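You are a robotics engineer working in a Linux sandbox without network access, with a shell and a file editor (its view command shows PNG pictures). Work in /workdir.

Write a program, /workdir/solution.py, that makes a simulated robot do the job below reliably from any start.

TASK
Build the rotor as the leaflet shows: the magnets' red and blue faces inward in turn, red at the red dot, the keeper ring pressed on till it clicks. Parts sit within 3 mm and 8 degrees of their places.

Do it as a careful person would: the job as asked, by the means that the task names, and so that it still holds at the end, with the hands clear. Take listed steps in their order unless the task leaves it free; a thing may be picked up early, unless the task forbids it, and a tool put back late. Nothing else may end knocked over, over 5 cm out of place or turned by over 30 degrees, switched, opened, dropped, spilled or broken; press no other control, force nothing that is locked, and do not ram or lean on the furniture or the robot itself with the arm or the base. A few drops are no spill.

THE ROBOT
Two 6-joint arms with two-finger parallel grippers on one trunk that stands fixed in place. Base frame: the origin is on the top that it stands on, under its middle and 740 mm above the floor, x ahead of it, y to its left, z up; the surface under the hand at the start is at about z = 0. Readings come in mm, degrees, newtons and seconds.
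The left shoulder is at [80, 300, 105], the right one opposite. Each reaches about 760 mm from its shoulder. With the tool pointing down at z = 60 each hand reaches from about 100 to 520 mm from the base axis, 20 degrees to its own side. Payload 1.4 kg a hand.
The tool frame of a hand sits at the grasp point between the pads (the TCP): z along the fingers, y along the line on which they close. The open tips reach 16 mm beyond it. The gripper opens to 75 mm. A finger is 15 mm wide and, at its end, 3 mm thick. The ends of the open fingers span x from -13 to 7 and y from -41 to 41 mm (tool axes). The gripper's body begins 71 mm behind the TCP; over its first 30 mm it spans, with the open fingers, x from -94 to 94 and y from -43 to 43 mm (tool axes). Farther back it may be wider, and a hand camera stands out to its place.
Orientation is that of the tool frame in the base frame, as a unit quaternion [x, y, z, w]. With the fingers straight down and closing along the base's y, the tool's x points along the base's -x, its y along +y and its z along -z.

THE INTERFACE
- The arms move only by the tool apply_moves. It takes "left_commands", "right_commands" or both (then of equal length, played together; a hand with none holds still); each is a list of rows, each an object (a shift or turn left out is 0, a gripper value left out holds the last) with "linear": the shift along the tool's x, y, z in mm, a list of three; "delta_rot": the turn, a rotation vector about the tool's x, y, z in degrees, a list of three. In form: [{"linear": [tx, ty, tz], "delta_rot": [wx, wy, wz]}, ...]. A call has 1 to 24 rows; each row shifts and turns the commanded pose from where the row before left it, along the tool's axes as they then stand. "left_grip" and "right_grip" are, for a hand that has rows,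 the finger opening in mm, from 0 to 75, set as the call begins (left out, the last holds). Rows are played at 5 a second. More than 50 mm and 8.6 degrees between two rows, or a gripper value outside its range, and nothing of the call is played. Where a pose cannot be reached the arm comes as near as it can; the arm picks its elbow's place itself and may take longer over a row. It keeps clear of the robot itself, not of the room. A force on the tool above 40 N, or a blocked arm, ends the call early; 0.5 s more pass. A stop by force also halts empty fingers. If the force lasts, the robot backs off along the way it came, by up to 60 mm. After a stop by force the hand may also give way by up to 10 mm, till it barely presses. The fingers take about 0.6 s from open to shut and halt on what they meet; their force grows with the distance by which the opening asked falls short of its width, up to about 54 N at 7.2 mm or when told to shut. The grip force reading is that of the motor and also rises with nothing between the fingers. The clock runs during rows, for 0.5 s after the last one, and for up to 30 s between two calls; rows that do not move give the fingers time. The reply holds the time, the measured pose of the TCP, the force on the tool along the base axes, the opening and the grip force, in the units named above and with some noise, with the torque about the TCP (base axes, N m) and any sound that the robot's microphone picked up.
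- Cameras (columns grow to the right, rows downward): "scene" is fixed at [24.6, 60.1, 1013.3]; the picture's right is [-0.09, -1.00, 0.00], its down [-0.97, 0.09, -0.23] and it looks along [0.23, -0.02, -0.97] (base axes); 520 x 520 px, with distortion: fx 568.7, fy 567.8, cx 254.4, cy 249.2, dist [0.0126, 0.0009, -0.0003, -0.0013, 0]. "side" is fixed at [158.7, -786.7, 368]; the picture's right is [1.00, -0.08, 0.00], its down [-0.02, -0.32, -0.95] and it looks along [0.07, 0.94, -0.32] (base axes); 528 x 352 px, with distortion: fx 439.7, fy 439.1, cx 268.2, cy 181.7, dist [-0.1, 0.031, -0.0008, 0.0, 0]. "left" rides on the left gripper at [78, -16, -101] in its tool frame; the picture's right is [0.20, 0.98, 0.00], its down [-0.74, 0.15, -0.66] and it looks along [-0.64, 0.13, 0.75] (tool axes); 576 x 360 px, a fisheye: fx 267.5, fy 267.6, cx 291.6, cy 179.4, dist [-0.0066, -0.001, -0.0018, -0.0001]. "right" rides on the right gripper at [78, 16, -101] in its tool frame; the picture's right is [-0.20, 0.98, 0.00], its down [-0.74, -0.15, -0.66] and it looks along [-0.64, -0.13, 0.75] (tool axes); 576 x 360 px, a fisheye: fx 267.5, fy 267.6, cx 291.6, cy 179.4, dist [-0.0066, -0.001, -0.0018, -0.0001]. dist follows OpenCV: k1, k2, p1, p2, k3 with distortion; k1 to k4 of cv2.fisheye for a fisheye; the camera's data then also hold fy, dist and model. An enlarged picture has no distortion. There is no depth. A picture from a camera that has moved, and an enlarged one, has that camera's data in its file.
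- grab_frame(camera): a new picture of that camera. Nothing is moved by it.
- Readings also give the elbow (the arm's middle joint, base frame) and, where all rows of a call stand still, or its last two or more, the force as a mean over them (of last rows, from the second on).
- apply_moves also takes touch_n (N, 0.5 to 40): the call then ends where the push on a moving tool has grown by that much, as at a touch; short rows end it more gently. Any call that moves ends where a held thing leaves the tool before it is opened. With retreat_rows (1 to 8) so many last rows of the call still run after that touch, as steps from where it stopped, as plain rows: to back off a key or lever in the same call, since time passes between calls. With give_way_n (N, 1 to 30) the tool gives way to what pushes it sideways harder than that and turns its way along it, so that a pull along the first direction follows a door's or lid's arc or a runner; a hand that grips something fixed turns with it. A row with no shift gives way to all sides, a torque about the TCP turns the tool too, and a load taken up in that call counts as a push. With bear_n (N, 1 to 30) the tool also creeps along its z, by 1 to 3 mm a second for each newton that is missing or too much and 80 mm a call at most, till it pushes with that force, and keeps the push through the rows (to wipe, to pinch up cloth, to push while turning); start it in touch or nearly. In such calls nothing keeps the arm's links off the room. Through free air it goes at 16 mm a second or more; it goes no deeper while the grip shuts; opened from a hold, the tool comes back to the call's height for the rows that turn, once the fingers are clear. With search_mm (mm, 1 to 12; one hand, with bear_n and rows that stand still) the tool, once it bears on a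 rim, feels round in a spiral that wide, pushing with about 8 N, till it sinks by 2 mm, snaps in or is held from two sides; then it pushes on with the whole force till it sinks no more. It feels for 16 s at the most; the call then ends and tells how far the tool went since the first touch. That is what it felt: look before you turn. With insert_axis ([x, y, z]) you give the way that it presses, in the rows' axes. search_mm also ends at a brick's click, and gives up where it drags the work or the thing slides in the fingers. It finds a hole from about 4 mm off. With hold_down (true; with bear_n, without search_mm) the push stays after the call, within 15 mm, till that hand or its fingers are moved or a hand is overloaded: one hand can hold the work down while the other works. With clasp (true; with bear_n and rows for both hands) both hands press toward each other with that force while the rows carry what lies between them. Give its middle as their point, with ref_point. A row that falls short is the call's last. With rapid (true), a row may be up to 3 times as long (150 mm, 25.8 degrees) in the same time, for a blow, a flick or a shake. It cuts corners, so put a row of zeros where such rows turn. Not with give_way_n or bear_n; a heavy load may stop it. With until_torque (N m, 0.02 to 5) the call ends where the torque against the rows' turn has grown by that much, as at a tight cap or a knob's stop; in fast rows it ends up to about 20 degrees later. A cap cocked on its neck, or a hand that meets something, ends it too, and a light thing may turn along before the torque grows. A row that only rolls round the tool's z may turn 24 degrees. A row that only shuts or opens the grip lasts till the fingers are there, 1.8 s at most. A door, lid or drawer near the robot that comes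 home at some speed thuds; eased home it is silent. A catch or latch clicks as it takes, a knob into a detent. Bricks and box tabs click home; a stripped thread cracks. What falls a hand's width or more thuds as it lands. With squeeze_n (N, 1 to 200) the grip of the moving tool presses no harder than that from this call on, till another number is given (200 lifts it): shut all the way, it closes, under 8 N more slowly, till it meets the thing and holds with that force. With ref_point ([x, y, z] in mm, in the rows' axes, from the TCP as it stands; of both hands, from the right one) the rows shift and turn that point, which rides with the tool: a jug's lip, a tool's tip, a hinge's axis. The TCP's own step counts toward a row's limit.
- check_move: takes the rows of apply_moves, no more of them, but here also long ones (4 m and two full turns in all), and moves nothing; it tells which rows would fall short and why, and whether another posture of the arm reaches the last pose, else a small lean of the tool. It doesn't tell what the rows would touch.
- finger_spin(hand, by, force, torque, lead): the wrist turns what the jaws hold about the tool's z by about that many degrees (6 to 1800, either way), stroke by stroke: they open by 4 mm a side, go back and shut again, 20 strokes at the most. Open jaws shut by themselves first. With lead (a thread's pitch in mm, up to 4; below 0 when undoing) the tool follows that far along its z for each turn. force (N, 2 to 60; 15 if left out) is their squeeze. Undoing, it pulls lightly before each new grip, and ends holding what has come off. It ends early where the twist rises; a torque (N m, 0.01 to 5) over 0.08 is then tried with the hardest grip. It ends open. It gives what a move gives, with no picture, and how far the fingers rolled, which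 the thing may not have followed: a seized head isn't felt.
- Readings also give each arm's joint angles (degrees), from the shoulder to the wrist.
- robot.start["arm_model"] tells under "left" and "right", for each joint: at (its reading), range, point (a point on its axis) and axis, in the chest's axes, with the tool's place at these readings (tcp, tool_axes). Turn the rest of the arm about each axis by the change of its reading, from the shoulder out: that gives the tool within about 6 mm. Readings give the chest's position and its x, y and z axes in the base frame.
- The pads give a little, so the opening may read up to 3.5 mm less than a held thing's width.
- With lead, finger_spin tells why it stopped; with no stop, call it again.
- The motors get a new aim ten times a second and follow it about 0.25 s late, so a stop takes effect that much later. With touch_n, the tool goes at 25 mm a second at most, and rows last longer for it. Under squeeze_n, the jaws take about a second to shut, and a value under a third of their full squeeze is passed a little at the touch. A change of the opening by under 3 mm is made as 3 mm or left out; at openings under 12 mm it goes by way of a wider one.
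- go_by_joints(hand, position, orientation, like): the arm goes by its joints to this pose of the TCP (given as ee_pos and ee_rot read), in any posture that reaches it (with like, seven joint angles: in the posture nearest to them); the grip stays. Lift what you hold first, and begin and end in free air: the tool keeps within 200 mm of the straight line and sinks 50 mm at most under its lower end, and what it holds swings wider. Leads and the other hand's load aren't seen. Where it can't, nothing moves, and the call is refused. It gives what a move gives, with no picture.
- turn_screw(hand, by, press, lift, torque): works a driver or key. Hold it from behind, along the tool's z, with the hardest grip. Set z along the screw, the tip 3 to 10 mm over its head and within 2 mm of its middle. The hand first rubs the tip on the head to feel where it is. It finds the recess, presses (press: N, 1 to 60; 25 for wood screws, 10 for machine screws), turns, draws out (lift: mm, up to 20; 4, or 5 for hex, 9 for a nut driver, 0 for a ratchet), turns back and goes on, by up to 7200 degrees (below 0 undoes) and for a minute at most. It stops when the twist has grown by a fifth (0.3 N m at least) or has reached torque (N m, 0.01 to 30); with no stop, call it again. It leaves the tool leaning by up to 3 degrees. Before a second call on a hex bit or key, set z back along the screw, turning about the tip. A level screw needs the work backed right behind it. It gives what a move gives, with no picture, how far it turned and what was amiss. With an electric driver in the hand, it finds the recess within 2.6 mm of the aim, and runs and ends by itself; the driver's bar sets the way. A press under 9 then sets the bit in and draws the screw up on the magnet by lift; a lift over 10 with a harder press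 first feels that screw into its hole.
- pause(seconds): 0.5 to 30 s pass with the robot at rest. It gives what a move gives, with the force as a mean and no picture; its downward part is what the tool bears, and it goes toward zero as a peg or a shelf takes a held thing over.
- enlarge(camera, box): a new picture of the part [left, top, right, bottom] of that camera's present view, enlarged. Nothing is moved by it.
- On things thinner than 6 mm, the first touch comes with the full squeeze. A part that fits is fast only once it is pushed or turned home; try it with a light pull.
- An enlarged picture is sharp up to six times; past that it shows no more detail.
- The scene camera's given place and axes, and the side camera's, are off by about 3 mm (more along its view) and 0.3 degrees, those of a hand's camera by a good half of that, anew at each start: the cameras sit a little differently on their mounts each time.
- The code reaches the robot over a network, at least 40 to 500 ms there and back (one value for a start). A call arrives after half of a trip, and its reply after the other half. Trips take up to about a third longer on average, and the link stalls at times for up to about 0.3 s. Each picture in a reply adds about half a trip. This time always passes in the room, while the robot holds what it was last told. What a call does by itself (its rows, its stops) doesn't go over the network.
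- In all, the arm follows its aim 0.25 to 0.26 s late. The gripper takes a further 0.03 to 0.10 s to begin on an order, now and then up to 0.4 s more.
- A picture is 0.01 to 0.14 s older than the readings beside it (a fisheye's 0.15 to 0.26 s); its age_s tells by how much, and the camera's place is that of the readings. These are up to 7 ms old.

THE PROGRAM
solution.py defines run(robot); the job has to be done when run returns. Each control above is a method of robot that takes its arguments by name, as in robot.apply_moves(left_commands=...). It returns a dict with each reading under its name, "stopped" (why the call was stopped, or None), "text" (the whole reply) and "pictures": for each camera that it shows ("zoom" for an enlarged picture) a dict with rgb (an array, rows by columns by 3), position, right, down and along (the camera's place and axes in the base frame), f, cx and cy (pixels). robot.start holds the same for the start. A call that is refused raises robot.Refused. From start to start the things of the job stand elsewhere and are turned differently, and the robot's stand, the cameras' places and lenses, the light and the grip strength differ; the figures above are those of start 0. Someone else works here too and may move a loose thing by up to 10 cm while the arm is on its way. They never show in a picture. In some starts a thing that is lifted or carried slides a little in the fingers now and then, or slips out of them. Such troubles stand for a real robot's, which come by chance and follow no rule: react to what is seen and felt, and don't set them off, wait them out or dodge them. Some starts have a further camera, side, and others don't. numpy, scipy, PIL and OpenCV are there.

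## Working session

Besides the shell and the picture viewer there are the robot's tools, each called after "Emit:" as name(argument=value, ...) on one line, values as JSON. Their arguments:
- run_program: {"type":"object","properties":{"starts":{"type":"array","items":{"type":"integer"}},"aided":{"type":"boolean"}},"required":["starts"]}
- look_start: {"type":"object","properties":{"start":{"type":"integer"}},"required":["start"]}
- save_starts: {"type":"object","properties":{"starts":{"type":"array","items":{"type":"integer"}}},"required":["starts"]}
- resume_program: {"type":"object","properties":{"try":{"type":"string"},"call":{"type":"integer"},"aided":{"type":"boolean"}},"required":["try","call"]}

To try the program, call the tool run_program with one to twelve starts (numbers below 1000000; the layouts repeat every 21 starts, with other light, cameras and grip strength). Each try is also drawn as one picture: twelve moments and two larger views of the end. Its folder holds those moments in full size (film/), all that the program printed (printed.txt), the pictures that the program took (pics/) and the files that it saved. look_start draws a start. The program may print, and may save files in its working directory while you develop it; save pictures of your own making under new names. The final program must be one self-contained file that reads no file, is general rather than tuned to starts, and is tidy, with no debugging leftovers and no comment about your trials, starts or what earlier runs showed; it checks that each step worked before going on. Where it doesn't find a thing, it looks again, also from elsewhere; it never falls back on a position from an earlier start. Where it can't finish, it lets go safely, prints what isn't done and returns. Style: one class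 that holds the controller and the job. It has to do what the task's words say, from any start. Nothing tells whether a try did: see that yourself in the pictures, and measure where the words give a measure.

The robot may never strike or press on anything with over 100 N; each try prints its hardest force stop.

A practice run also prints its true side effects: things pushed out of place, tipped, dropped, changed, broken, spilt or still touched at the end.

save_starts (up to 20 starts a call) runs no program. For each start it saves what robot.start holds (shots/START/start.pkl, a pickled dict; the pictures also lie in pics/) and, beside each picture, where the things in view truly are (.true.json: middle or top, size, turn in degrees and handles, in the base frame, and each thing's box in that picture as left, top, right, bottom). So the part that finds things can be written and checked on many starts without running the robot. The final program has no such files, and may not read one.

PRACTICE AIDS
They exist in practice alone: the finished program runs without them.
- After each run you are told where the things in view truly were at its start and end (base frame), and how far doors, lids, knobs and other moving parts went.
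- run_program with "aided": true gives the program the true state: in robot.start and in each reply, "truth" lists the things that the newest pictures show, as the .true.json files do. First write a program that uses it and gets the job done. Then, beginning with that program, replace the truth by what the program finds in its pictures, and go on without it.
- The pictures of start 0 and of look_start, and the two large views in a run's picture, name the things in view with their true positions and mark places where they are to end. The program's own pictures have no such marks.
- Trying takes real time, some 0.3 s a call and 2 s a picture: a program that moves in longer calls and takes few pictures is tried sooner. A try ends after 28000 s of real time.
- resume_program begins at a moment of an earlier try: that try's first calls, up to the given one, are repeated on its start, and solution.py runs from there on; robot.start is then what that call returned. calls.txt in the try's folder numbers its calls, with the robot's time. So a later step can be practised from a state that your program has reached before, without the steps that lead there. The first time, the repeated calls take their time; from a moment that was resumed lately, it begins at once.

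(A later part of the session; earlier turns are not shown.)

```bash
cd /workdir && sed -n 268,485p dev/p4_job.py
```

```text
                break
        above = shifted(grip, UP * (part.grip + 11))
        self.settle(arm, place @ above, 2)
        place = self.see_round(arm, part, place)
        self.settle(arm, place @ above, 1.5)
        held = self.take(arm, part.name, place, grip, part.wall + 0.5)
        self.settle(arm, at_height(level(place) @ inv(held), CLEAR), 4)
        self.dbg_drop(arm, part, goal @ inv(held))  #DBG
        self.lower_round(arm, part, held, goal)
        self.dbg_truth('free', self.jig[:3, 3], 20)  #DBG
        view = self.look(arm)
        self.see_jig(arm, view)
        seen, quality = self.fit(view, lambda eye: self.round_edges(part, eye), goal, [3, 3, 4, 4, 4, 0.01], 5)
        if not (self.seated(part, seen) and quality > 0.5):
            raise Missed(f'the {part.name} is not seated')

    def lower_round(self, arm, part, held, goal):
        """Carries the held ring or keeper to goal on the jig and lets go of it there."""
        def see(held):
            view = self.look(arm)
            held = self.see_held(arm, view, lambda eye, _: self.round_edges(part, eye), held,
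                                 [2, 2, 2, 3, 3, 0.01], 0.62 if part is RING else 0.75)
            self.cover_round(view, part, self.pose(arm) @ held)
            return held, self.see_jig(arm, view)

        self.travel(arm, at_height(goal @ inv(held), CLEAR), 'jig')
        for _ in range(4):
            held = self.line_up(arm, held, shifted(goal, UP * part.hover), see)
            self.move(arm, shifted(goal, UP * -3) @ inv(held), 3)
            self.log(part.name, 'at', (inv(goal) @ self.pose(arm) @ held)[:3, 3])  #DBG
            if (self.pose(arm) @ held)[2, 3] - part.seat < 0.33 * part.hover:
                self.ring_on = True
                return self.release(arm, part.wall + 8)
            self.rise(arm, CLEAR - 10, 5)
        raise Missed(f'the {part.name} does not go down on the jig')

    def plan_press(self):
        """Tool frames that put the shut fingers on opposite sides of the keeper, leaning away from each other."""
        options = []
        for bearing in range(50, 131, 10):
            cost, poses = abs(bearing - 90) / 5, {}
            for hand, arm in self.arms.items():
                out, ways = turn(bearing)[:, 0] * arm.side, []
                for yaw, lean in product((bearing - 90, bearing + 90), (12, 17, 22, 27)):
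                    R = rot(np.cross(UP, out) * lean) @ down(yaw)
                    pose = frame(self.jig[:3, 3] + out * PRESS_R + UP * (KEEPER.seat + KEEPER.height) - R @ TIP, R)
                    ways.append((self.strain(arm, pose, 7) + lean, pose))
                extra, poses[hand] = min(ways, key=first)
                cost += extra
            options.append((cost, poses))
        return min(options, key=first)[1]

    def press_keeper(self):
        """Presses the keeper down evenly with both hands, ever harder, till it clicks."""
        poses = self.plan_press()
        for arm in sorted(self.arms.values(), key=lambda arm: arm.parked):
            pose = poses[arm.name]
            self.travel(arm, at_height(pose, CLEAR), 'jig', 0, alone=False)
            self.line_up(arm, inv(pose) @ self.jig, shifted(self.jig, UP * 7), lambda held: (held, self.see_jig(arm)))
        self.play({hand: self.route(arm, poses[hand], 4)[-2:] for hand, arm in self.arms.items()})
        for force in (5, 8, 11, 14, 17):
            pressed = self.play({hand: [arm.aim] * 15 for hand, arm in self.arms.items()}, bear_n=force)
            lowest = min(tip_height(self.pose(arm)) for arm in self.arms.values())
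            if self.clicked or not pressed or lowest < KEEPER.seat + 5:
                break
        for _ in range(5):
            if min(tip_height(self.pose(arm)) for arm in self.arms.values()) < 56:
                self.play({hand: [shifted(arm.aim, arm.aim[:3, 2] * -5 * k) for k in (1, 2, 3)]
                           for hand, arm in self.arms.items()})
        for arm in self.arms.values():
            self.rise(arm, CLEAR)
        self.dbg_truth('pressed', self.jig[:3, 3], 20)  #DBG

    def fit_keeper(self):
        self.clicked = False
        self.mount(KEEPER)
        if not self.clicked:
            self.press_keeper()
        if not self.clicked:
            raise Missed('the keeper has not clicked')

    # ------------------------------------------------------------------ the magnets

    def pocket_frame(self, pocket, outward=0.0, aside=0.0):
        """Where the magnet of that pocket belongs: red face inward at the dot and at every second one."""
        return self.jig @ frame(turn(36 * pocket) @ [POCKET_R + outward, aside, PLATE_TOP + MAGNET_HALF[2]],
                                turn(36 * pocket + (0 if pocket % 2 else 180)))

    def plan_magnets(self):
        """Gives each pocket a magnet, an arm and a grip with which both ends of the way are in reach."""
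        for rack in self.racks:
            if len(rack.magnets) < len(SLOTS):
                self.count_magnets(rack)
        sources = [(rack, slot, red) for rack in self.racks for slot, red in rack.magnets.items()]
        if len(sources) < POLES:
            raise Missed('a magnet is missing from the racks')
        grips = [(arm, lean, at_tip(UP * (MAGNET_HALF[2] - MAGNET_GRIP), yaw, lean))
                 for arm, yaw, lean in product(self.arms.values(), (90, -90), LEANS)]

        def strains(places):
            return np.array([[self.strain(arm, place @ grip) for arm, _, grip in grips] for place in places])

        cost = (strains(map(self.pocket_frame, ORDER))[:, None] + [lean ** 2 / 20 for _, lean, _ in grips]
                + strains(rack.place @ self.slot_frame(slot, red) for rack, slot, red in sources))
        for i, j in zip(*linear_sum_assignment(cost.min(2))):
            arm, _, grip = grips[cost[i, j].argmin()]
            self.plan[ORDER[i]] = (arm, grip, *sources[j])
        self.log('plan', *['%d:%s%d(%.0f)' % (ORDER[i], grips[cost[i, j].argmin()][0].name[0], grips[cost[i, j].argmin()][1], cost[i, j].min()) for i, j in zip(*linear_sum_assignment(cost.min(2)))])  #DBG

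    def take_magnet(self, arm, grip, rack, slot):
        place = rack.place @ self.slot_frame(slot, rack.magnets[slot])
        self.travel(arm, at_height(place @ grip, CLEAR), rack.name, 24)
        self.see_rack(arm, rack)
        self.settle(arm, at_height(place @ grip, 45), 2)
        if not self.see_rack(arm, rack):
            raise Missed('the rack is not seen from the hand')
        self.settle(arm, at_height(place @ grip, 42), 1.0)
        del rack.magnets[slot]
        return self.take(arm, rack.name, place, grip, 2 * MAGNET_HALF[0])

    @staticmethod
    def between_pads(held):
        """The held magnet's frame once the pads have centred and squared it."""
        swing = np.cross(held[:3, 0], [0, np.sign(held[1, 0]), 0])
        return frame(held[:3, 3] * [1, 0, 1], rot(np.degrees(swing)) @ held[:3, :3])

    def held_magnet_edges(self, eye, held):
        """The edges of a held magnet that the fingers leave in sight."""
        edges = self.magnet_edges(eye, creases=True)
        points, camera = carry(held, edges[:, :3]), carry(held, eye)
        at_fingers = points + (camera - points) * (7 - points[:, :1]) / (camera[0] - points[:, :1])
        return edges[(points[:, 0] > 7) | (at_fingers[:, 2] > TIP[2] + 1)]

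    def see_magnet(self, arm, place):
        """Whether the top of a magnet is seen that stands at place, that way round."""
        def top_edges(eye):
            edges = self.magnet_edges(eye)
            return edges[edges[:, 2] > MAGNET_HALF[2] - 5]

        view = self.look(arm, carry(place, self.circle(32, 20, 6)))
        edges = top_edges(carry(inv(place), view.pose[:3, 3]))
        _, start = self.search(view, edges, place, grid(place, [2.4, 1.5, 0], 0.3))
        _, quality = self.fit(view, top_edges, start, [0.5, 0.5, 1, 1, 1, 1.5], 1.5)
        self.log('pocket', 0, 0.0, quality, (inv(place) @ _)[:3, 3])  #DBG
        return quality > 0.7

    def insert_magnet(self, arm, held, pocket):
        """Lowers the held magnet a little inside the ring's rim, then outward into the pocket, and lets go."""
        def see(held):
            outline = np.vstack([self.circle(20, z, 6) for z in (-18, 18)])
            close = self.look(arm, carry(self.pose(arm) @ held, outline), masked=False)
            held = self.see_held(arm, close, self.held_magnet_edges, held, [0.5, 1, 2, 4, 1, 1], 0.8, 5)
            return held, see_jig(held)

        def see_jig(held):
            view = self.look(arm)
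            self.cover(view, carry(self.pose(arm) @ held, CORNERS * (MAGNET_HALF + 1)))
            return self.see_jig(arm, view)

        def proud():
            return (self.pose(arm) @ held)[2, 3] - goal[2, 3]

        goal = self.pocket_frame(pocket)
        self.dbg_drop(arm, 'magnet', goal @ inv(held))  #DBG
        self.travel(arm, at_height(goal @ inv(held), CLEAR), 'jig')
        for aside in (0, 0, 2, -2, 0, 3, -3):
            entry, goal = self.pocket_frame(pocket, -1.8, aside), self.pocket_frame(pocket, 0, aside)
            held = self.line_up(arm, held, shifted(entry, UP * 35), see)
            self.move(arm, shifted(entry, UP * 25) @ inv(held), 4)
            self.log('mid', (inv(goal) @ self.pose(arm) @ held)[:3, 3])  #DBG
            if proud() < 28.5:
                self.move(arm, shifted(goal, UP * 19) @ inv(held), 4)
            for push, most in ((0, 23), (3, 15)):
                if proud() > most:
                    break
                self.move(arm, at_height(goal @ inv(held), RING_TOP - push), 3)
                see_jig(held)
                self.log('low', (inv(goal) @ self.pose(arm) @ held)[:3, 3], tip_height(self.pose(arm)))  #DBG
                if proud() < 9.5 or tip_height(self.pose(arm)) < RING_TOP + 2.4 + 0.2 * push:
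                    return self.release(arm, 14)
            self.log('BLOCKED')  #DBG
            self.move(arm, shifted(self.pose(arm), UP * (37 - proud())), 5)
        raise Missed('a magnet does not go into its pocket')

    def check_pocket(self, arm, pocket):
        """Looks at the pocket from two heights, and notes it as filled if its magnet is seen at its seat."""
        self.filled.add(pocket)
        for width, height in ((30, CLEAR), (50, CLEAR + 25)):
            self.rise(arm, height)
            self.set_grip(arm, width, 2)
            self.see_jig(arm)
            if self.see_magnet(arm, self.pocket_frame(pocket)):
                return True
            self.log('NOT SEATED')  #DBG
        self.filled.remove(pocket)
        return False

    def check_slot(self, arm, grip, rack, slot, red):
        """Looks at the slot, and notes its magnet if that has slipped back into it."""
        self.travel(arm, at_height(rack.place @ self.slot_frame(slot, red) @ grip, CLEAR - 12), rack.name, 30)
        self.see_rack(arm, rack)
        if self.see_magnet(arm, rack.place @ self.slot_frame(slot, red)):
            rack.magnets[slot] = red

    def fit_magnet(self, pocket):
        """Fills the pocket with its magnet, from the rack or from wherever an earlier attempt has left it."""
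        arm, grip, rack, slot, red = self.plan[pocket]
        if slot not in rack.magnets:
            self.check_slot(arm, grip, rack, slot, red)
        if slot in rack.magnets:
            held = self.take_magnet(arm, grip, rack, slot)
        else:
            self.travel(arm, at_height(self.pocket_frame(pocket) @ grip, CLEAR), 'jig', 30)
            if self.check_pocket(arm, pocket):
                return
            held = self.take_stray(arm, grip)
        self.insert_magnet(arm, self.between_pads(held), pocket)
        if not self.check_pocket(arm, pocket):
```

```bash
cd /workdir && cat dev/p2_vision.py; cat dev/p5_dbg.py; cat dev/x10.py; cat dev/build.py
```

```text
    # ------------------------------------------------------------------ pictures

    @staticmethod
    def camera_frame(picture):
        axes = np.array([picture['right'], picture['down'], picture['along']]).T
        return frame(picture['position'], Rotation.from_matrix(axes).as_matrix())

    @staticmethod
    def project(lens, points):
        """Pixels of points given in the camera's frame."""
        x, y, z = np.moveaxis(points, -1, 0)
        if lens.get('model') == 'fisheye':
            r = np.hypot(x, y) + 1e-9
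            angle = np.arctan2(r, z)
            scale = angle * np.polyval([*lens['dist'][::-1], 1], angle ** 2) / r
            a, b = x * scale, y * scale
        else:
            a, b = np.clip([x, y] / np.maximum(z, 1e-3), -4, 4)
            if lens.get('dist') is not None:
                k1, k2, p1, p2, k3 = lens['dist']
                r2 = a * a + b * b
                scale = np.polyval([k3, k2, k1, 1], r2)
                a, b = (a * scale + 2 * p1 * a * b + p2 * (r2 + 2 * a * a),
                        b * scale + 2 * p2 * a * b + p1 * (r2 + 2 * b * b))
        return np.stack([lens['cx'] + lens['f'] * a, lens['cy'] + lens.get('fy', lens['f']) * b], -1)

    @staticmethod
    def sample(image, pixels):
        """The image at the given pixels; zero outside it."""
        flat = pixels.reshape(-1, 2).astype(np.float32)
        padded = np.pad(flat, ((0, 1024 - len(flat) % 1024), (0, 0))).reshape(-1, 1024, 2)
        values = cv2.remap(image, padded, None, cv2.INTER_LINEAR).reshape((-1,) + image.shape[2:])
        return values[:len(flat)].reshape(pixels.shape[:-1] + image.shape[2:])

    @staticmethod
    def make_view(picture, pose):
        """A picture with its camera's pose, its colour classes (-1 to 1) and a mask of usable pixels."""
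        rgb = np.asarray(picture['rgb'], np.float32)
        r, g, b = np.moveaxis(cv2.GaussianBlur(rgb, (0, 0), 0.7), -1, 0)
        light = (r + g + b) / 3 + 10
        low, high = np.minimum(np.minimum(r, g), b), np.maximum(np.maximum(r, g), b)
        rg, gb = (r - g) / light, (g - b) / light
        green, yellow = (-rg - 0.2) / 0.1, np.minimum((gb - 0.36) / 0.07, (rg + 0.12) / 0.08)
        classes = np.dstack([
            green,
            np.minimum((low - 110) / 30, (0.3 - (high - low) / light) / 0.1),
            (np.minimum(rg, rg + gb) - 0.45) / 0.15,
            (np.minimum(-gb, -rg - gb) - 0.3) / 0.12,
            np.min([(rg - 0.02) / 0.05, (0.45 - rg) / 0.1, (gb - 0.08) / 0.06, (0.36 - gb) / 0.07], axis=0),
            yellow,
            np.maximum(green, yellow)])
        clear = np.zeros(rgb.shape[:2], np.float32)
        clear[4:-4, 4:-4] = 1
        return SimpleNamespace(lens=picture, rgb=rgb, classes=np.clip(classes, -1, 1), clear=clear, pose=pose)

    def pixels(self, view, points):
        return self.project(view.lens, carry(inv(view.pose), points))

    def outline(self, view, points):
        return cv2.convexHull(np.round(self.pixels(view, points)).astype(np.int32))

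    def cover(self, view, points):
        """Masks out the convex body with these corners."""
        cv2.fillConvexPoly(view.clear, self.outline(view, points), 0)

    def match(self, view, template, around, reach, yaws=(0,), step=2.0):
        """Slides a colour template over the table. Gives the best score and that frame."""
        points, weights = template
        n = int(reach / step)
        pad = int(np.hypot(*points[:, :2].T).max() / step) + 2
        axis = np.arange(-n - pad, n + pad + 1) * step
        layers = {}
        for z in np.unique(points[:, 2]):
            plane = np.stack(np.meshgrid(around[0] + axis, around[1] + axis, [z], indexing='ij'), -1)[:, :, 0]
            uv = self.pixels(view, plane)
            clear = self.sample(view.clear, uv)
            layers[z] = clear, [clear * self.sample(c.copy(), uv) for c in np.moveaxis(view.classes, -1, 0)]
        best = (-np.inf, None)
        for yaw in yaws:
            total, seen = np.zeros((2, 2 * n + 1, 2 * n + 1), np.float32)
            cells = np.round(points @ turn(yaw).T / step).astype(int) + pad
            for (i, j, _), z, weight in zip(cells, points[:, 2], weights):
                window = np.s_[i:i + 2 * n + 1, j:j + 2 * n + 1]
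                for k in np.flatnonzero(weight):
                    total += np.float32(weight[k]) * layers[z][1][k][window]
                seen += np.float32(abs(weight).sum()) * layers[z][0][window]
            score = total / np.maximum(seen, 0.55 * abs(weights).sum())
            i, j = np.unravel_index(score.argmax(), score.shape)
            if score[i, j] > best[0]:
                best = (score[i, j], frame([around[0] + (i - n) * step, around[1] + (j - n) * step, 0], turn(yaw)))
        return best

    def search(self, view, edges, place, shifts, width=0.35):
        """Of place moved by each of the shifts, the frame at which the edges show most plainly, and a score up to 1."""
        inside, outside = (self.pixels(view, carry(place, edges[:, :3] + side * edges[:, 6:9]) + shifts[:, None])
                           for side in (-width, width))
        change = np.sum((self.sample(view.rgb, outside) - self.sample(view.rgb, inside)) * edges[:, 9:], -1)
        clear = self.sample(view.clear, inside)
        score = (np.clip(change / 50, 0, 1) * clear).sum(1) / np.maximum(clear.sum(1), 0.5 * len(edges) + 0.01)
        return score.max(), shifted(place, shifts[score.argmax()])

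    def find_edges(self, view, local, edges, reach):
        """Seeks each model edge across itself, within reach pixels. local: the model in the camera's frame."""
        uv, along, out = (self.project(view.lens, carry(local, edges[:, :3] + 0.3 * shift))
                          for shift in (0, edges[:, 3:6], edges[:, 6:9]))
        along = (along - uv) / (norm(along - uv, axis=1, keepdims=True) + 1e-9)
        across = along[:, ::-1] * [-1, 1]
        across *= np.where(np.sum(across * (out - uv), 1) < 0, -1, 1)[:, None]
        steps = np.arange(-reach - 2, reach + 2.1, 0.5)
        scan = uv[:, None] + across[:, None] * steps[:, None]
        profile = np.mean([self.sample(view.rgb, scan + k * along[:, None]) for k in (-1, 0, 1)], axis=0)
        slope = 2 * gaussian_filter1d(np.einsum('nsc,nc->ns', profile, edges[:, 9:]), 1.6, order=1, mode='nearest')
        before, here, after, steps = slope[:, :-2], slope[:, 1:-1], slope[:, 2:], steps[1:-1]
        peak = (here >= before) & (here > after) & (here > 3) & (abs(steps) <= reach)
        peak &= self.sample(view.clear, scan[:, 1:-1]) > 0.5
        best = np.where(peak, here * np.exp(-(steps / reach) ** 2), 0).argmax(1)
        at = np.arange(len(uv)), best
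        fine = 0.25 * (before[at] - after[at]) / np.minimum(before[at] - 2 * here[at] + after[at], -1e-6)
        seen = self.sample(view.clear, uv) > 0.5
        return uv + across * (steps[best] + fine)[:, None], across, seen, seen & peak[at]

    def fit(self, view, model, place, sigma, reach, start=None, pivot=None):
        """Fits a part's edges. place is its expected frame, sigma how far it may be from that along
        and about its own axes (turning about pivot), reach how far the search begins (mm).
        Gives its frame as the view sees it and the share of its visible edges that were found."""
        pivot = frame(np.zeros(3) if pivot is None else carry(inv(place), pivot), np.eye(3))
        base, back, sigma = inv(view.pose) @ place @ pivot, inv(pivot), np.asarray(sigma, float)

        def local(x):
            return base @ frame(x[:3], rot(x[3:])) @ back

        def misses(x):
            return np.sum((self.project(view.lens, carry(local(x), points)) - found) * across, 1)

        begin = back @ inv(place) @ (place if start is None else start) @ pivot
        x = np.r_[begin[:3, 3], rotvec(begin[:3, :3])]
        widest = reach * view.lens['f'] / norm(local(x)[:3, 3])
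        for scan in np.geomspace(max(widest, 3), 2, 7):
            edges = model(inv(local(x))[:3, 3])
            found, across, seen, hit = self.find_edges(view, local(x), edges, scan)
            points, found, across = edges[hit, :3], found[hit], across[hit]
            spread = max(0.6, scan / 3.5)
            for _ in range(3):
                miss = misses(x)
                J = np.array([misses(x + 1e-3 * d) - miss for d in np.eye(6)]).T * 1e3
                weight = 0.1 / (spread ** 2 + miss ** 2)
                x -= np.linalg.solve(J.T @ (J * weight[:, None]) + np.diag(sigma ** -2),
                                     J.T @ (weight * miss) + x / sigma ** 2)
        quality = np.sum(abs(misses(x)) < 1.2) / max(seen.sum(), 0.25 * len(edges), 1)
        self.dbg_fit(view, local(x), edges, seen, hit, misses(x), x, quality)  #DBG
        return view.pose @ local(x), quality

    def seek(self, view, model, guesses, shifts, sigma, also=(), worth=lambda place: 1):
        """Fits a part from the most promising of many guesses at its frame. Gives the best frame and its quality.
        worth weighs a frame by what the edges do not tell."""
        found = [self.search(view, model(carry(inv(guess), view.pose[:3, 3]), guess)[::3], guess, shifts, 2.2)
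                 for guess in guesses]
        found = sorted(((score * worth(start), start) for score, start in found), key=first)
        starts = [*also] + [start for _, start in found[-6:]]
        fits = [self.fit(view, lambda eye: model(eye, start), start, sigma, 5) for start in starts]
        fits = [(seen, quality * worth(seen)) for seen, quality in fits]
        self.log('seek', *[x for s, q in sorted(fits, key=itemgetter(1))[-2:] for x in (q, s[:3, 3], s[2, :3] * 100)])  #DBG
        return max(fits, key=itemgetter(1))

    # ------------------------------------------------------------------ models of the parts

    @staticmethod
    def circle(radius, z, count):
        angles = np.linspace(0, 2 * np.pi, count, endpoint=False)
        return np.c_[radius * np.cos(angles), radius * np.sin(angles), np.full(count, z)]

    @staticmethod
    def line_edge(middle, half, out, colour, step=2.0):
        """Edge rows (point, tangent, outward, colour change) from middle - half to middle + half."""
        half = np.asarray(half, float)
        spots = np.linspace(-1, 1, max(2, int(2 * norm(half) / step) + 1))[:, None]
        return np.c_[middle + spots * half, np.tile(np.r_[half / norm(half), out, colour], (len(spots), 1))]

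    def round_edge(self, radius, z, sense, colour, step=2.5):
        """Edge rows of a circle whose outward is away from its axis (sense 1) or toward it (-1)."""
        points = self.circle(radius, z, int(2 * np.pi * radius / step))
        radial = points * [1, 1, 0] / radius
        return np.c_[points, np.cross(UP, radial), sense * radial, np.tile(colour, (len(points), 1))]

    def slab_edges(self, half, foot, top, eye, colour):
        """The outline of a slab on the table."""
        edges = []
        for k in range(4):
            out, along = turn(90 * k).T[:2]
            middle = out * half[k % 2] + UP * (foot if eye @ out > half[k % 2] else top)
            edges.append(self.line_edge(middle, along * (half[1 - k % 2] - 3), out, colour, 3.0))
        return np.vstack(edges)

    @staticmethod
    def radius_at(points, eye, z):
        """How far from the axis the sight lines to these points pass the height z."""
        share = (z - points[:, 2]) / (eye[2] - points[:, 2])
        return norm((points + (eye - points) * share[:, None])[:, :2], axis=1)

    def finger_edges(self, width):
        """The outline of the dark fingers in the tool frame."""
        lines = [((5.5, 0, 16), (-5.5, 0, 16), (0, -1, 1)),
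                 ((-5.5, 0, 16), (-22.7, 0, -4), (0, -1, 0)),
                 ((5.8, 2.8, 15), (5.85, 7.4, -11.2), (0, 1, 0)),
                 ((5.85, 7.4, -11.2), (6.2, 14, -28), (0, 1, 0)),
                 ((5.5, 0.3, 16), (5.5, 2.2, 16), (1, 0, 1))]
        edges = []
        for side, line in product((1, -1), lines):
            start, end, out = np.add(line, [[0, width / 2, 0]] * 2 + [[0, 0, 0]]) * [1, side, 1]
            half = (end - start) * 0.38
            edges.append(self.line_edge((start + end) / 2, half, out, -TO_DARK, min(1.5, norm(half) / 2.1)))
        return np.vstack(edges)

    def jig_edges(self, eye):
        hub = [self.round_edge(DOT_R, HUB_TOP, 1, 0.7 * TO_GREEN, 1.2) + np.r_[DOT_AT, np.zeros(11)]]
        for k in range(POLES):
            out, along = turn(36 * k).T[:2]
            top, shoulder = out * HUB_TOP_R + UP * HUB_TOP, out * HUB_R + UP * HUB_SHOULDER
            chamfer = np.cross(shoulder - eye, top - eye) @ along / norm(top - eye)
            if not 0 < chamfer < 1.8:
                hub.append(self.line_edge(top, along * 10, out, TO_DARK))
            if chamfer > 0 and eye @ out < HUB_R - 5 and k not in self.filled:
                hub.append(self.line_edge(shoulder, along * 9, out, TO_DARK))
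        hub, plate = np.vstack(hub), self.slab_edges((PLATE_HALF, PLATE_HALF), 1.5, PLATE_TOP - 1, eye, TO_GREEN)
        if self.ring_on:
            hub = hub[self.radius_at(hub[:, :3], eye, RING_TOP + 3) < (43 if self.filled else 50)]
            plate = plate[self.radius_at(plate[:, :3], eye, RING_TOP + 3) > KEEPER_OUT + 1]
        return np.vstack([hub, plate])

    def magnet_edges(self, eye, creases=False):
        """The outline of a magnet and the line where its two colours meet."""
        edges = []
        for a in range(3):
            b, c = (a + 1) % 3, (a + 2) % 3
            for sb, sc in ((1, 1), (1, -1), (-1, 1), (-1, -1)):
                faces = [sb * np.eye(3)[b], sc * np.eye(3)[c]]
                corner = sum(faces) * MAGNET_HALF
                shown = [(eye - corner) @ face > 0 for face in faces]
                out = np.cross(np.eye(3)[a], corner - eye)
                if creases and a == 0 and all(shown):
                    away = out * np.sign(out[2] * sc) / norm(out)
                    edges.append(self.line_edge(corner, [1.8, 0, 0], away, 2 * TO_DARK, 0.5))
                if shown[0] == shown[1]:
                    continue
                out *= np.sign(out @ corner) / norm(out)
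                if a == 0:
                    edges += [self.line_edge(corner + [x, 0, 0], [0.6, 0, 0], out, colour, 0.4)
                              for x, colour in ((1.3, TO_GREEN), (-1.3, OFF_BLUE))]
                else:
                    edges.append(self.line_edge(corner, np.eye(3)[a] * (MAGNET_HALF[a] - 1.5), out,
                                                TO_GREEN if corner[0] > 0 else OFF_BLUE))
        for a, b in ((1, 2), (2, 1)):
            if abs(eye[a]) > MAGNET_HALF[a]:
                edges.append(self.line_edge(np.eye(3)[a] * np.sign(eye[a]) * MAGNET_HALF[a],
                                            np.eye(3)[b] * (MAGNET_HALF[b] - 1.5), [1, 0, 0], BLUE_TO_RED))
        return np.vstack(edges)

    @staticmethod
    def placed_edges(model, place, eye):
        """A model's edges when it stands at the frame place."""
        edges, R = model(carry(inv(place), eye)), place[:3, :3]
        return np.c_[carry(place, edges[:, :3]), edges[:, 3:6] @ R.T, edges[:, 6:9] @ R.T, edges[:, 9:]]

    def rack_edges(self, rack, eye):
        edges = [self.slab_edges(RACK_HALF, 0, RACK_THICK, eye, TO_GREEN)]
        for slot, red in rack.magnets.items():
            magnet = self.placed_edges(self.magnet_edges, self.slot_frame(slot, red), eye)
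            edges.append(magnet[magnet[:, 2] > SLOT_Z + 6])
        return np.vstack(edges)

    @staticmethod
    def slot_frame(slot, red):
        """A magnet's frame in its rack; red is the sign of the rack's x that its red face looks to."""
        return frame([0, slot, SLOT_Z], turn(0 if red > 0 else 180))

    def ring_edges(self, eye):
        """The steel ring: the edges where grey steel meets the table or its mirror image."""
        rim_in = self.round_edge(RING_IN + 0.4, RING_HEIGHT, -1, TO_GREEN)
        rim_out = self.round_edge(RING_OUT - 0.2, RING_HEIGHT, 1, TO_GREEN)
        flange = self.round_edge(RING_FLANGE, FLANGE_HEIGHT / 2, 1, TO_GREEN)
        rim_out = rim_out[self.radius_at(rim_out[:, :3], eye, FLANGE_HEIGHT) > RING_FLANGE + 1]
        flange = flange[self.radius_at(flange[:, :3], eye, RING_HEIGHT) > RING_OUT + 1.5]
        return np.vstack([rim_in, rim_out, flange])

    def steel_edges(self, eye):
        """The steel ring before any ground: the edges of its light rim and flange."""
        flange = self.round_edge(RING_FLANGE, FLANGE_HEIGHT - 1, 1, OFF_STEEL)
        return np.vstack([self.round_edge(RING_IN + 0.4, RING_HEIGHT, -1, OFF_STEEL),
                          self.round_edge(RING_OUT - 0.2, RING_HEIGHT, 1, OFF_STEEL),
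                          flange[self.radius_at(flange[:, :3], eye, RING_HEIGHT) > RING_OUT + 1.5]])

    def keeper_edges(self, eye):
        """The keeper's outline, outside and in."""
        edges = []
        for radius, sense, low in ((KEEPER_OUT, 1, 0.0), (KEEPER_IN, -1, KEEPER_HEIGHT - 4)):
            edge = self.round_edge(radius, KEEPER_HEIGHT, sense, OFF_YELLOW)
            edge[np.sum((eye - edge[:, :3]) * edge[:, 6:9], 1) > 0, 2] = low
            edges.append(edge)
        return np.vstack(edges)

    def template(self, name):
        """Points of a part and of its surround, each with the colour classes expected there."""
        ring = self.circle
        if name == 'jig':
            square = ring(1, 0, 40) / abs(ring(1, 0, 40)).max(1, keepdims=True)
            parts = [(ring(28, HUB_TOP, 20), WHITE), (ring(37, HUB_TOP, 40), WHITE),
                     (ring(3.5, HUB_TOP, 16) + [DOT_AT, 0, 0], RED), (ring(66, PLATE_TOP, 40), -(GREEN + WHITE) / 2),
                     (square * 75 + UP * PLATE_TOP, -GREEN), (square * 86, GREEN)]
        elif name == 'rack':
            def row(x):
                return np.c_[np.full(28, x), np.linspace(-108, 108, 28), np.full(28, 2.0)]
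            end = np.c_[np.linspace(-16, 16, 12), np.zeros(12), np.full(12, 2.0)]
            parts = [(row(x), WOOD - GREEN) for x in (-17, -13, 13, 17)] + [(row(x), GREEN) for x in (-24, 24)]
            parts += [(end + [0, y, 0], 2 * GREEN) for y in (-121, -116, 116, 121)]
            parts += [(end + [0, y, 0], WOOD - GREEN) for y in (-109, 109)]
        elif name == 'ring':
            parts = [(ring(54, RING_HEIGHT, 72), -1.5 * GROUND), (ring(60, FLANGE_HEIGHT, 48), -0.7 * GROUND),
                     (ring(22, 0, 24), GREEN), (ring(45, RING_HEIGHT, 48), GREEN), (ring(72, FLANGE_HEIGHT, 60), GREEN)]
        else:
            parts = [(ring(r, KEEPER_HEIGHT, 48), YELLOW) for r in (48, 53, 58)]
            parts += [(ring(r, KEEPER_HEIGHT / 2, 48), -YELLOW) for r in (38, 68)]
        return (np.vstack([points for points, _ in parts]),
                np.vstack([np.tile(weight, (len(points), 1)) for points, weight in parts]))

    # DEBUG
    npic = 0
    looks = []

    def log(self, *a):
        np.set_printoptions(suppress=True, precision=1, linewidth=200)
        with open('log.txt', 'a') as f:
            print('[%5.0f p%d]' % (self.reply['time_s'], self.npic), *[('%.2f' % x if isinstance(x, (float, np.floating)) else x) for x in a], file=f)

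    def dbg_call(self, aims, grip):
        self.ncall = getattr(self, 'ncall', 0) + 1
        std = ('ee_pos', 'ee_rot', 'wrist_force', 'moment', 'gripper_', 'joint angles', 'elbow', 'chest', 'time_s', 'joints allow', 'mean force', 'stopped', 'stops so far')
        extra = ['!!' + l for l in self.reply['text'].split('\n') if l and not any(k in l.split(':')[0] for k in std)]
        for h in aims:
            a = self.arms[h]; T = self.pose(a)
            self.log('  mv', h[0], len(aims[h]), 'tip', carry(T, TIP), 'tilt', rotvec(T[:3, :3] @ down(heading(-T[:, 0])).T)[:2], 'yaw %.1f' % heading(-T[:, 0]), 'w', a.width, 'F', self.reply[h + '_wrist_force'], self.reply['stopped'] or '', *extra)

    def dbg_look(self, arm, view):
        self.npic += 1
        self.looks.append(dict(n=self.npic, hand=arm and arm.name, lens={k: v for k, v in view.lens.items() if k != 'rgb'}, pose=view.pose, tool=arm and self.pose(arm), width=arm and arm.width,
                               shift=arm and arm.mount_fix, jig=self.jig, racks=pickle.dumps(self.racks), filled=set(self.filled), ring_on=self.ring_on, fits=[], time=self.reply['time_s']))
        pickle.dump(self.looks[:-1] if self.npic % 5 else self.looks, open('looks.pkl', 'wb'))

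    def dbg_fit(self, view, local, edges, seen, hit, miss, x, quality):
        im = view.rgb.astype(np.uint8)[:, :, ::-1]; s = 2 if view.lens.get('model') else 1.5
        im = cv2.resize(im, None, fx=s, fy=s, interpolation=cv2.INTER_CUBIC)
        m = cv2.resize(view.clear, im.shape[1::-1], interpolation=cv2.INTER_NEAREST).astype(np.uint8)
        cv2.drawContours(im, cv2.findContours(m, cv2.RETR_LIST, cv2.CHAIN_APPROX_NONE)[0], -1, (128, 128, 128), 1)
        st = seen.astype(int); st[np.flatnonzero(hit)[abs(miss) < 1.2]] = 2
        for u, k in zip(self.project(view.lens, carry(local, edges[:, :3])), st):
            if abs(u).max() < 3000:
                cv2.circle(im, tuple(int(v) for v in np.round((u + .5) * s - .5)), 1, [(255, 160, 0), (255, 0, 255), (0, 255, 255)][k], -1)
        n = len(self.looks[-1]['fits']) if self.looks else 0
        if self.looks: self.looks[-1]['fits'].append((local, x, quality))
        cv2.imwrite('fit_%03d_%d.jpg' % (self.npic, n), im, [cv2.IMWRITE_JPEG_QUALITY, 88])
        self.log('fit', x, 'q', quality, 'n', int(seen.sum()))

    def dbg_truth(self, what, near, r=70):
        if 'truth' not in self.reply: return
        t = self.robot.grab_frame(camera='scene').get('truth') or []; self.npic += 1
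        for x in t:
            if norm(np.array(x['centre'][:2]) - near[:2]) < r:
                self.log('   TRUTH', what, x['name'][:7], x['centre'], 'yaw', x.get('yaw'), 'tilt', x.get('tilt'), x.get('foot_top_z'))

    drops = {}

    def dbg_drop(self, arm, part, target):
        name = getattr(part, 'name', part)
        if self.drops.get(name):
            share = self.drops[name].pop(0)
            if share is None: return
            aims = self.route(arm, at_height(target, CLEAR), 20)
            k = max(1, int(round(share * (len(aims) - 1))))
            self.log('DROP', name, share)
            self.play({arm.name: aims[:k]})
            arm.load = None
            self.play({arm.name: (aims[k:] + aims[-1:] * 3)[:3]}, arm.width + 8)
            raise Missed('dropped on purpose')

    def dbg_side(self, points):
        lens = self.lenses.get('side')
        if lens:
            self.robot.enlarge(camera='side', box=self.box_round(lens, self.camera_frame(lens), points)); self.npic += 1

    def dbg_save(self, name):
        d = {k: v for k, v in self.__dict__.items() if k not in ('robot',)}
        d['lenses'] = {k: dict(v, rgb=np.zeros(v['rgb'].shape[:2], bool)) for k, v in self.lenses.items()}
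        d['reply'] = {k: v for k, v in self.reply.items() if k not in ('pictures', 'truth')}
        pickle.dump(d, open('state_%s_%d.pkl' % (name, self.robot.n), 'wb'))
        self.log('STATE', name, self.robot.n)

    def dbg_load(self):
        import base64, zlib
        self.__dict__.update(pickle.loads(zlib.decompress(base64.b64decode(RESUME)))); self.npic = 0


class Counted:
    def __init__(self, robot):
        self.r, self.n, self.start, self.Refused = robot, 0, robot.start, robot.Refused

    def __getattr__(self, name):
        def call(**k):
            self.n += 1
            return getattr(self.r, name)(**k)
        return call

RESUME = None

    slip = None

    def take(self, arm, where, place, grip, thickness):
        self.move(arm, place @ grip, 4)
        self.set_grip(arm, 0, 6)
        if not max(2.0, thickness - 4) < arm.width < thickness + 4:
            raise Missed('the fingers did not close on the part')
        held, arm.load = inv(self.pose(arm)) @ place, (where, self.pose(arm))
        if self.slip:
            up, self.slip = self.slip, None
            self.log('DROP', up)
            self.move(arm, shifted(self.pose(arm), UP * up), 7)
            arm.load = None
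            self.set_grip(arm, 13, 2)
            raise Missed('dropped on purpose')
        self.rise(arm, CLEAR, 7)
        return held

    def run(self):
        import random
        random.seed(int(self.reply['left_ee_pos'][0] * 1000 + self.reply['right_ee_pos'][1] * 77))
        try:
            for arm in self.arms.values():
                self.calibrate_camera(arm)
            self.persist(self.find_jig)
            for side in (1, -1):
                self.persist(self.find_rack, side)
            for hand in ('right', 'left'):
                self.meet_jig(self.arms[hand])
            self.persist(self.mount, RING)
            self.ring_on = True
            self.persist(self.plan_magnets)
            for pocket, up in zip(ORDER, (20, 29, 36, 0, 0)):
                self.slip = up and up + random.uniform(-3, 3)
                self.late = None if up else [random.uniform(-6, 6), random.uniform(-6, 6), random.uniform(0, 10)]
                self.persist(self.fit_magnet, pocket)
                self.log('DONE', pocket)
            print('Fitted.')
        except Missed as reason:
            print('Not done:', reason, self.filled)
        self.park(*self.arms.values())

    late = None

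    def settle(self, arm, target, within=0.8, tries=5, step=10.0):
        if self.late and within == 0.9:
            shift, self.late = self.late, None
            self.log('DROP late', np.array(shift))
            self.move(arm, shifted(target, shift), 10)
            arm.load = None
            self.set_grip(arm, 13, 2)
            raise Missed('dropped on purpose')
        return self.settle0(arm, target, within, tries, step)

    def settle0(self, arm, target, within=0.8, tries=5, step=10.0):
        """Moves in free air till the tool is that near target, learning how the joints trail."""
        for count in range(tries):
            pose = self.pose(arm)
            shift, swing = (pose - target)[:3, 3], rotvec((inv(pose) @ target)[:3, :3])
            if norm(shift * [1, 1, 0.5]) < within and norm(swing) < 2:
                break
            if count and shift[2] > 10:
                raise Missed('the hand meets something on its way down')
            self.move(arm, target, step)
            short = np.clip(self.inverse(arm, target, arm.q) - arm.q - arm.offset, -1, 1)
            arm.bias = np.clip(arm.bias + 0.3 * short, -2.5, 2.5)
            arm.friction = np.clip(arm.friction + 0.2 * short * arm.lead, 0.4 * FRICTION, 1.8 * FRICTION)
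            self.log('try', arm.name[0], count, (self.pose(arm) - target)[:3, 3], 'bias', arm.bias, 'fr', arm.friction * 10)  #DBG

import sys,re
final='final' in sys.argv
job=[a for a in sys.argv[1:] if a.endswith('.py')] or ['dev/p4_job.py']
if 'dev/p4_job.py' not in job and 'only' not in sys.argv: job=['dev/p4_job.py']+job
parts=['dev/p1_head.py','dev/p3_motion.py','dev/p2_vision.py']+job+([] if final else ['dev/p5_dbg.py'])
s=''.join(open(p).read() for p in parts)+'\n\ndef run(robot):\n    RotorBuilder(robot).run()\n'
for a in sys.argv[1:]:
    if a.endswith('.pkl'):
        import base64,zlib
        s=s.replace('RESUME = None','RESUME = %r'%base64.b64encode(zlib.compress(open(a,'rb').read())))
if final: s=''.join(l for l in s.splitlines(True) if '#DBG' not in l)
if final:
    s=s.replace('\n\n\n    # ---','\n\n    # ---')
    s=s.replace('        view = self.make_view(picture, self.camera_frame(picture))\n        return view\n','        return self.make_view(picture, self.camera_frame(picture))\n')
open('solution.py','w').write(s); compile(s,'solution.py','exec')
```

```bash
cd /workdir && ls runs | tail -12; d=$(ls -d runs/049*46* ); ls $d | head -40; grep -n "" $d/log.txt | awk -F'[][ p]+' '1' | sed -n '1,5p'; grep -n "STATE\|MISSED\|DROP\|DONE" $d/log.txt
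```

```text
048_start34
048_start36
048_start38
048_start40
049_start42
049_start43
049_start46
049_start48
049_start51
049_start54
049_start57
049_start59
calls.txt
film
film.png
fit_000_0.jpg
fit_002_0.jpg
fit_004_0.jpg
fit_006_0.jpg
fit_007_0.jpg
fit_008_0.jpg
fit_010_0.jpg
fit_012_0.jpg
fit_013_0.jpg
fit_013_1.jpg
fit_014_0.jpg
fit_014_1.jpg
fit_016_0.jpg
fit_016_1.jpg
fit_017_0.jpg
fit_018_0.jpg
fit_019_0.jpg
fit_020_0.jpg
fit_021_0.jpg
fit_021_1.jpg
fit_021_2.jpg
fit_022_0.jpg
fit_022_1.jpg
fit_022_2.jpg
fit_023_0.jpg
fit_023_1.jpg
fit_023_2.jpg
fit_023_3.jpg
fit_023_4.jpg
fit_023_5.jpg
fit_023_6.jpg
fit_023_7.jpg
fit_023_8.jpg
fit_023_9.jpg
fit_024_0.jpg
fit_025_0.jpg
fit_026_0.jpg
1:[    0 p0] fit [ 2.9 -2.4 -2.1  0.   0.  -0. ] q 1.00 n 98
2:[    0 p0] fit [-0.3  0.3  0.8  0.  -0.  -0. ] q 0.95 n 98
3:[    3 p0]   mv l 10 tip [247.3 522.7 133.1] tilt [0.1 0.4] yaw 44.9 w 75.00 F [-2.0, -2.0, -2.2] 
4:[    3 p0]   mv r 10 tip [ 247.7 -519.1  131.6] tilt [0.3 0.6] yaw -44.9 w 75.00 F [-2.9, 4.2, -2.7] 
5:[    3 p1] find jig 0.94 [329. -24.   0.]
100:[   94 p18] DROP 17.61
103:[   97 p18] MISSED dropped on purpose
104:[   97 p18] STATE missed 51
216:[  161 p37] DONE 0
246:[  191 p39] DROP 28.00
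249:[  194 p39] MISSED dropped on purpose
250:[  194 p39] STATE missed 124
321:[  241 p55] DONE 2
333:[  253 p57] DROP 34.27
336:[  257 p57] MISSED dropped on purpose
337:[  257 p57] STATE missed 174
552:[  450 p88] DONE 4
583:[  486 p90] MISSED the fingers did not close on the part
584:[  486 p90] STATE missed 309
620:[  515 p96] DROP late [-4.9 -5.4  3. ]
623:[  519 p96] MISSED dropped on purpose
624:[  519 p96] STATE missed 334
852:[  726 p128] DONE 6
880:[  764 p132] DROP late [ 5.2 -4.7  3. ]
883:[  768 p132] MISSED dropped on purpose
884:[  768 p132] STATE missed 474
1176:[ 1040 p167] DONE 8
```

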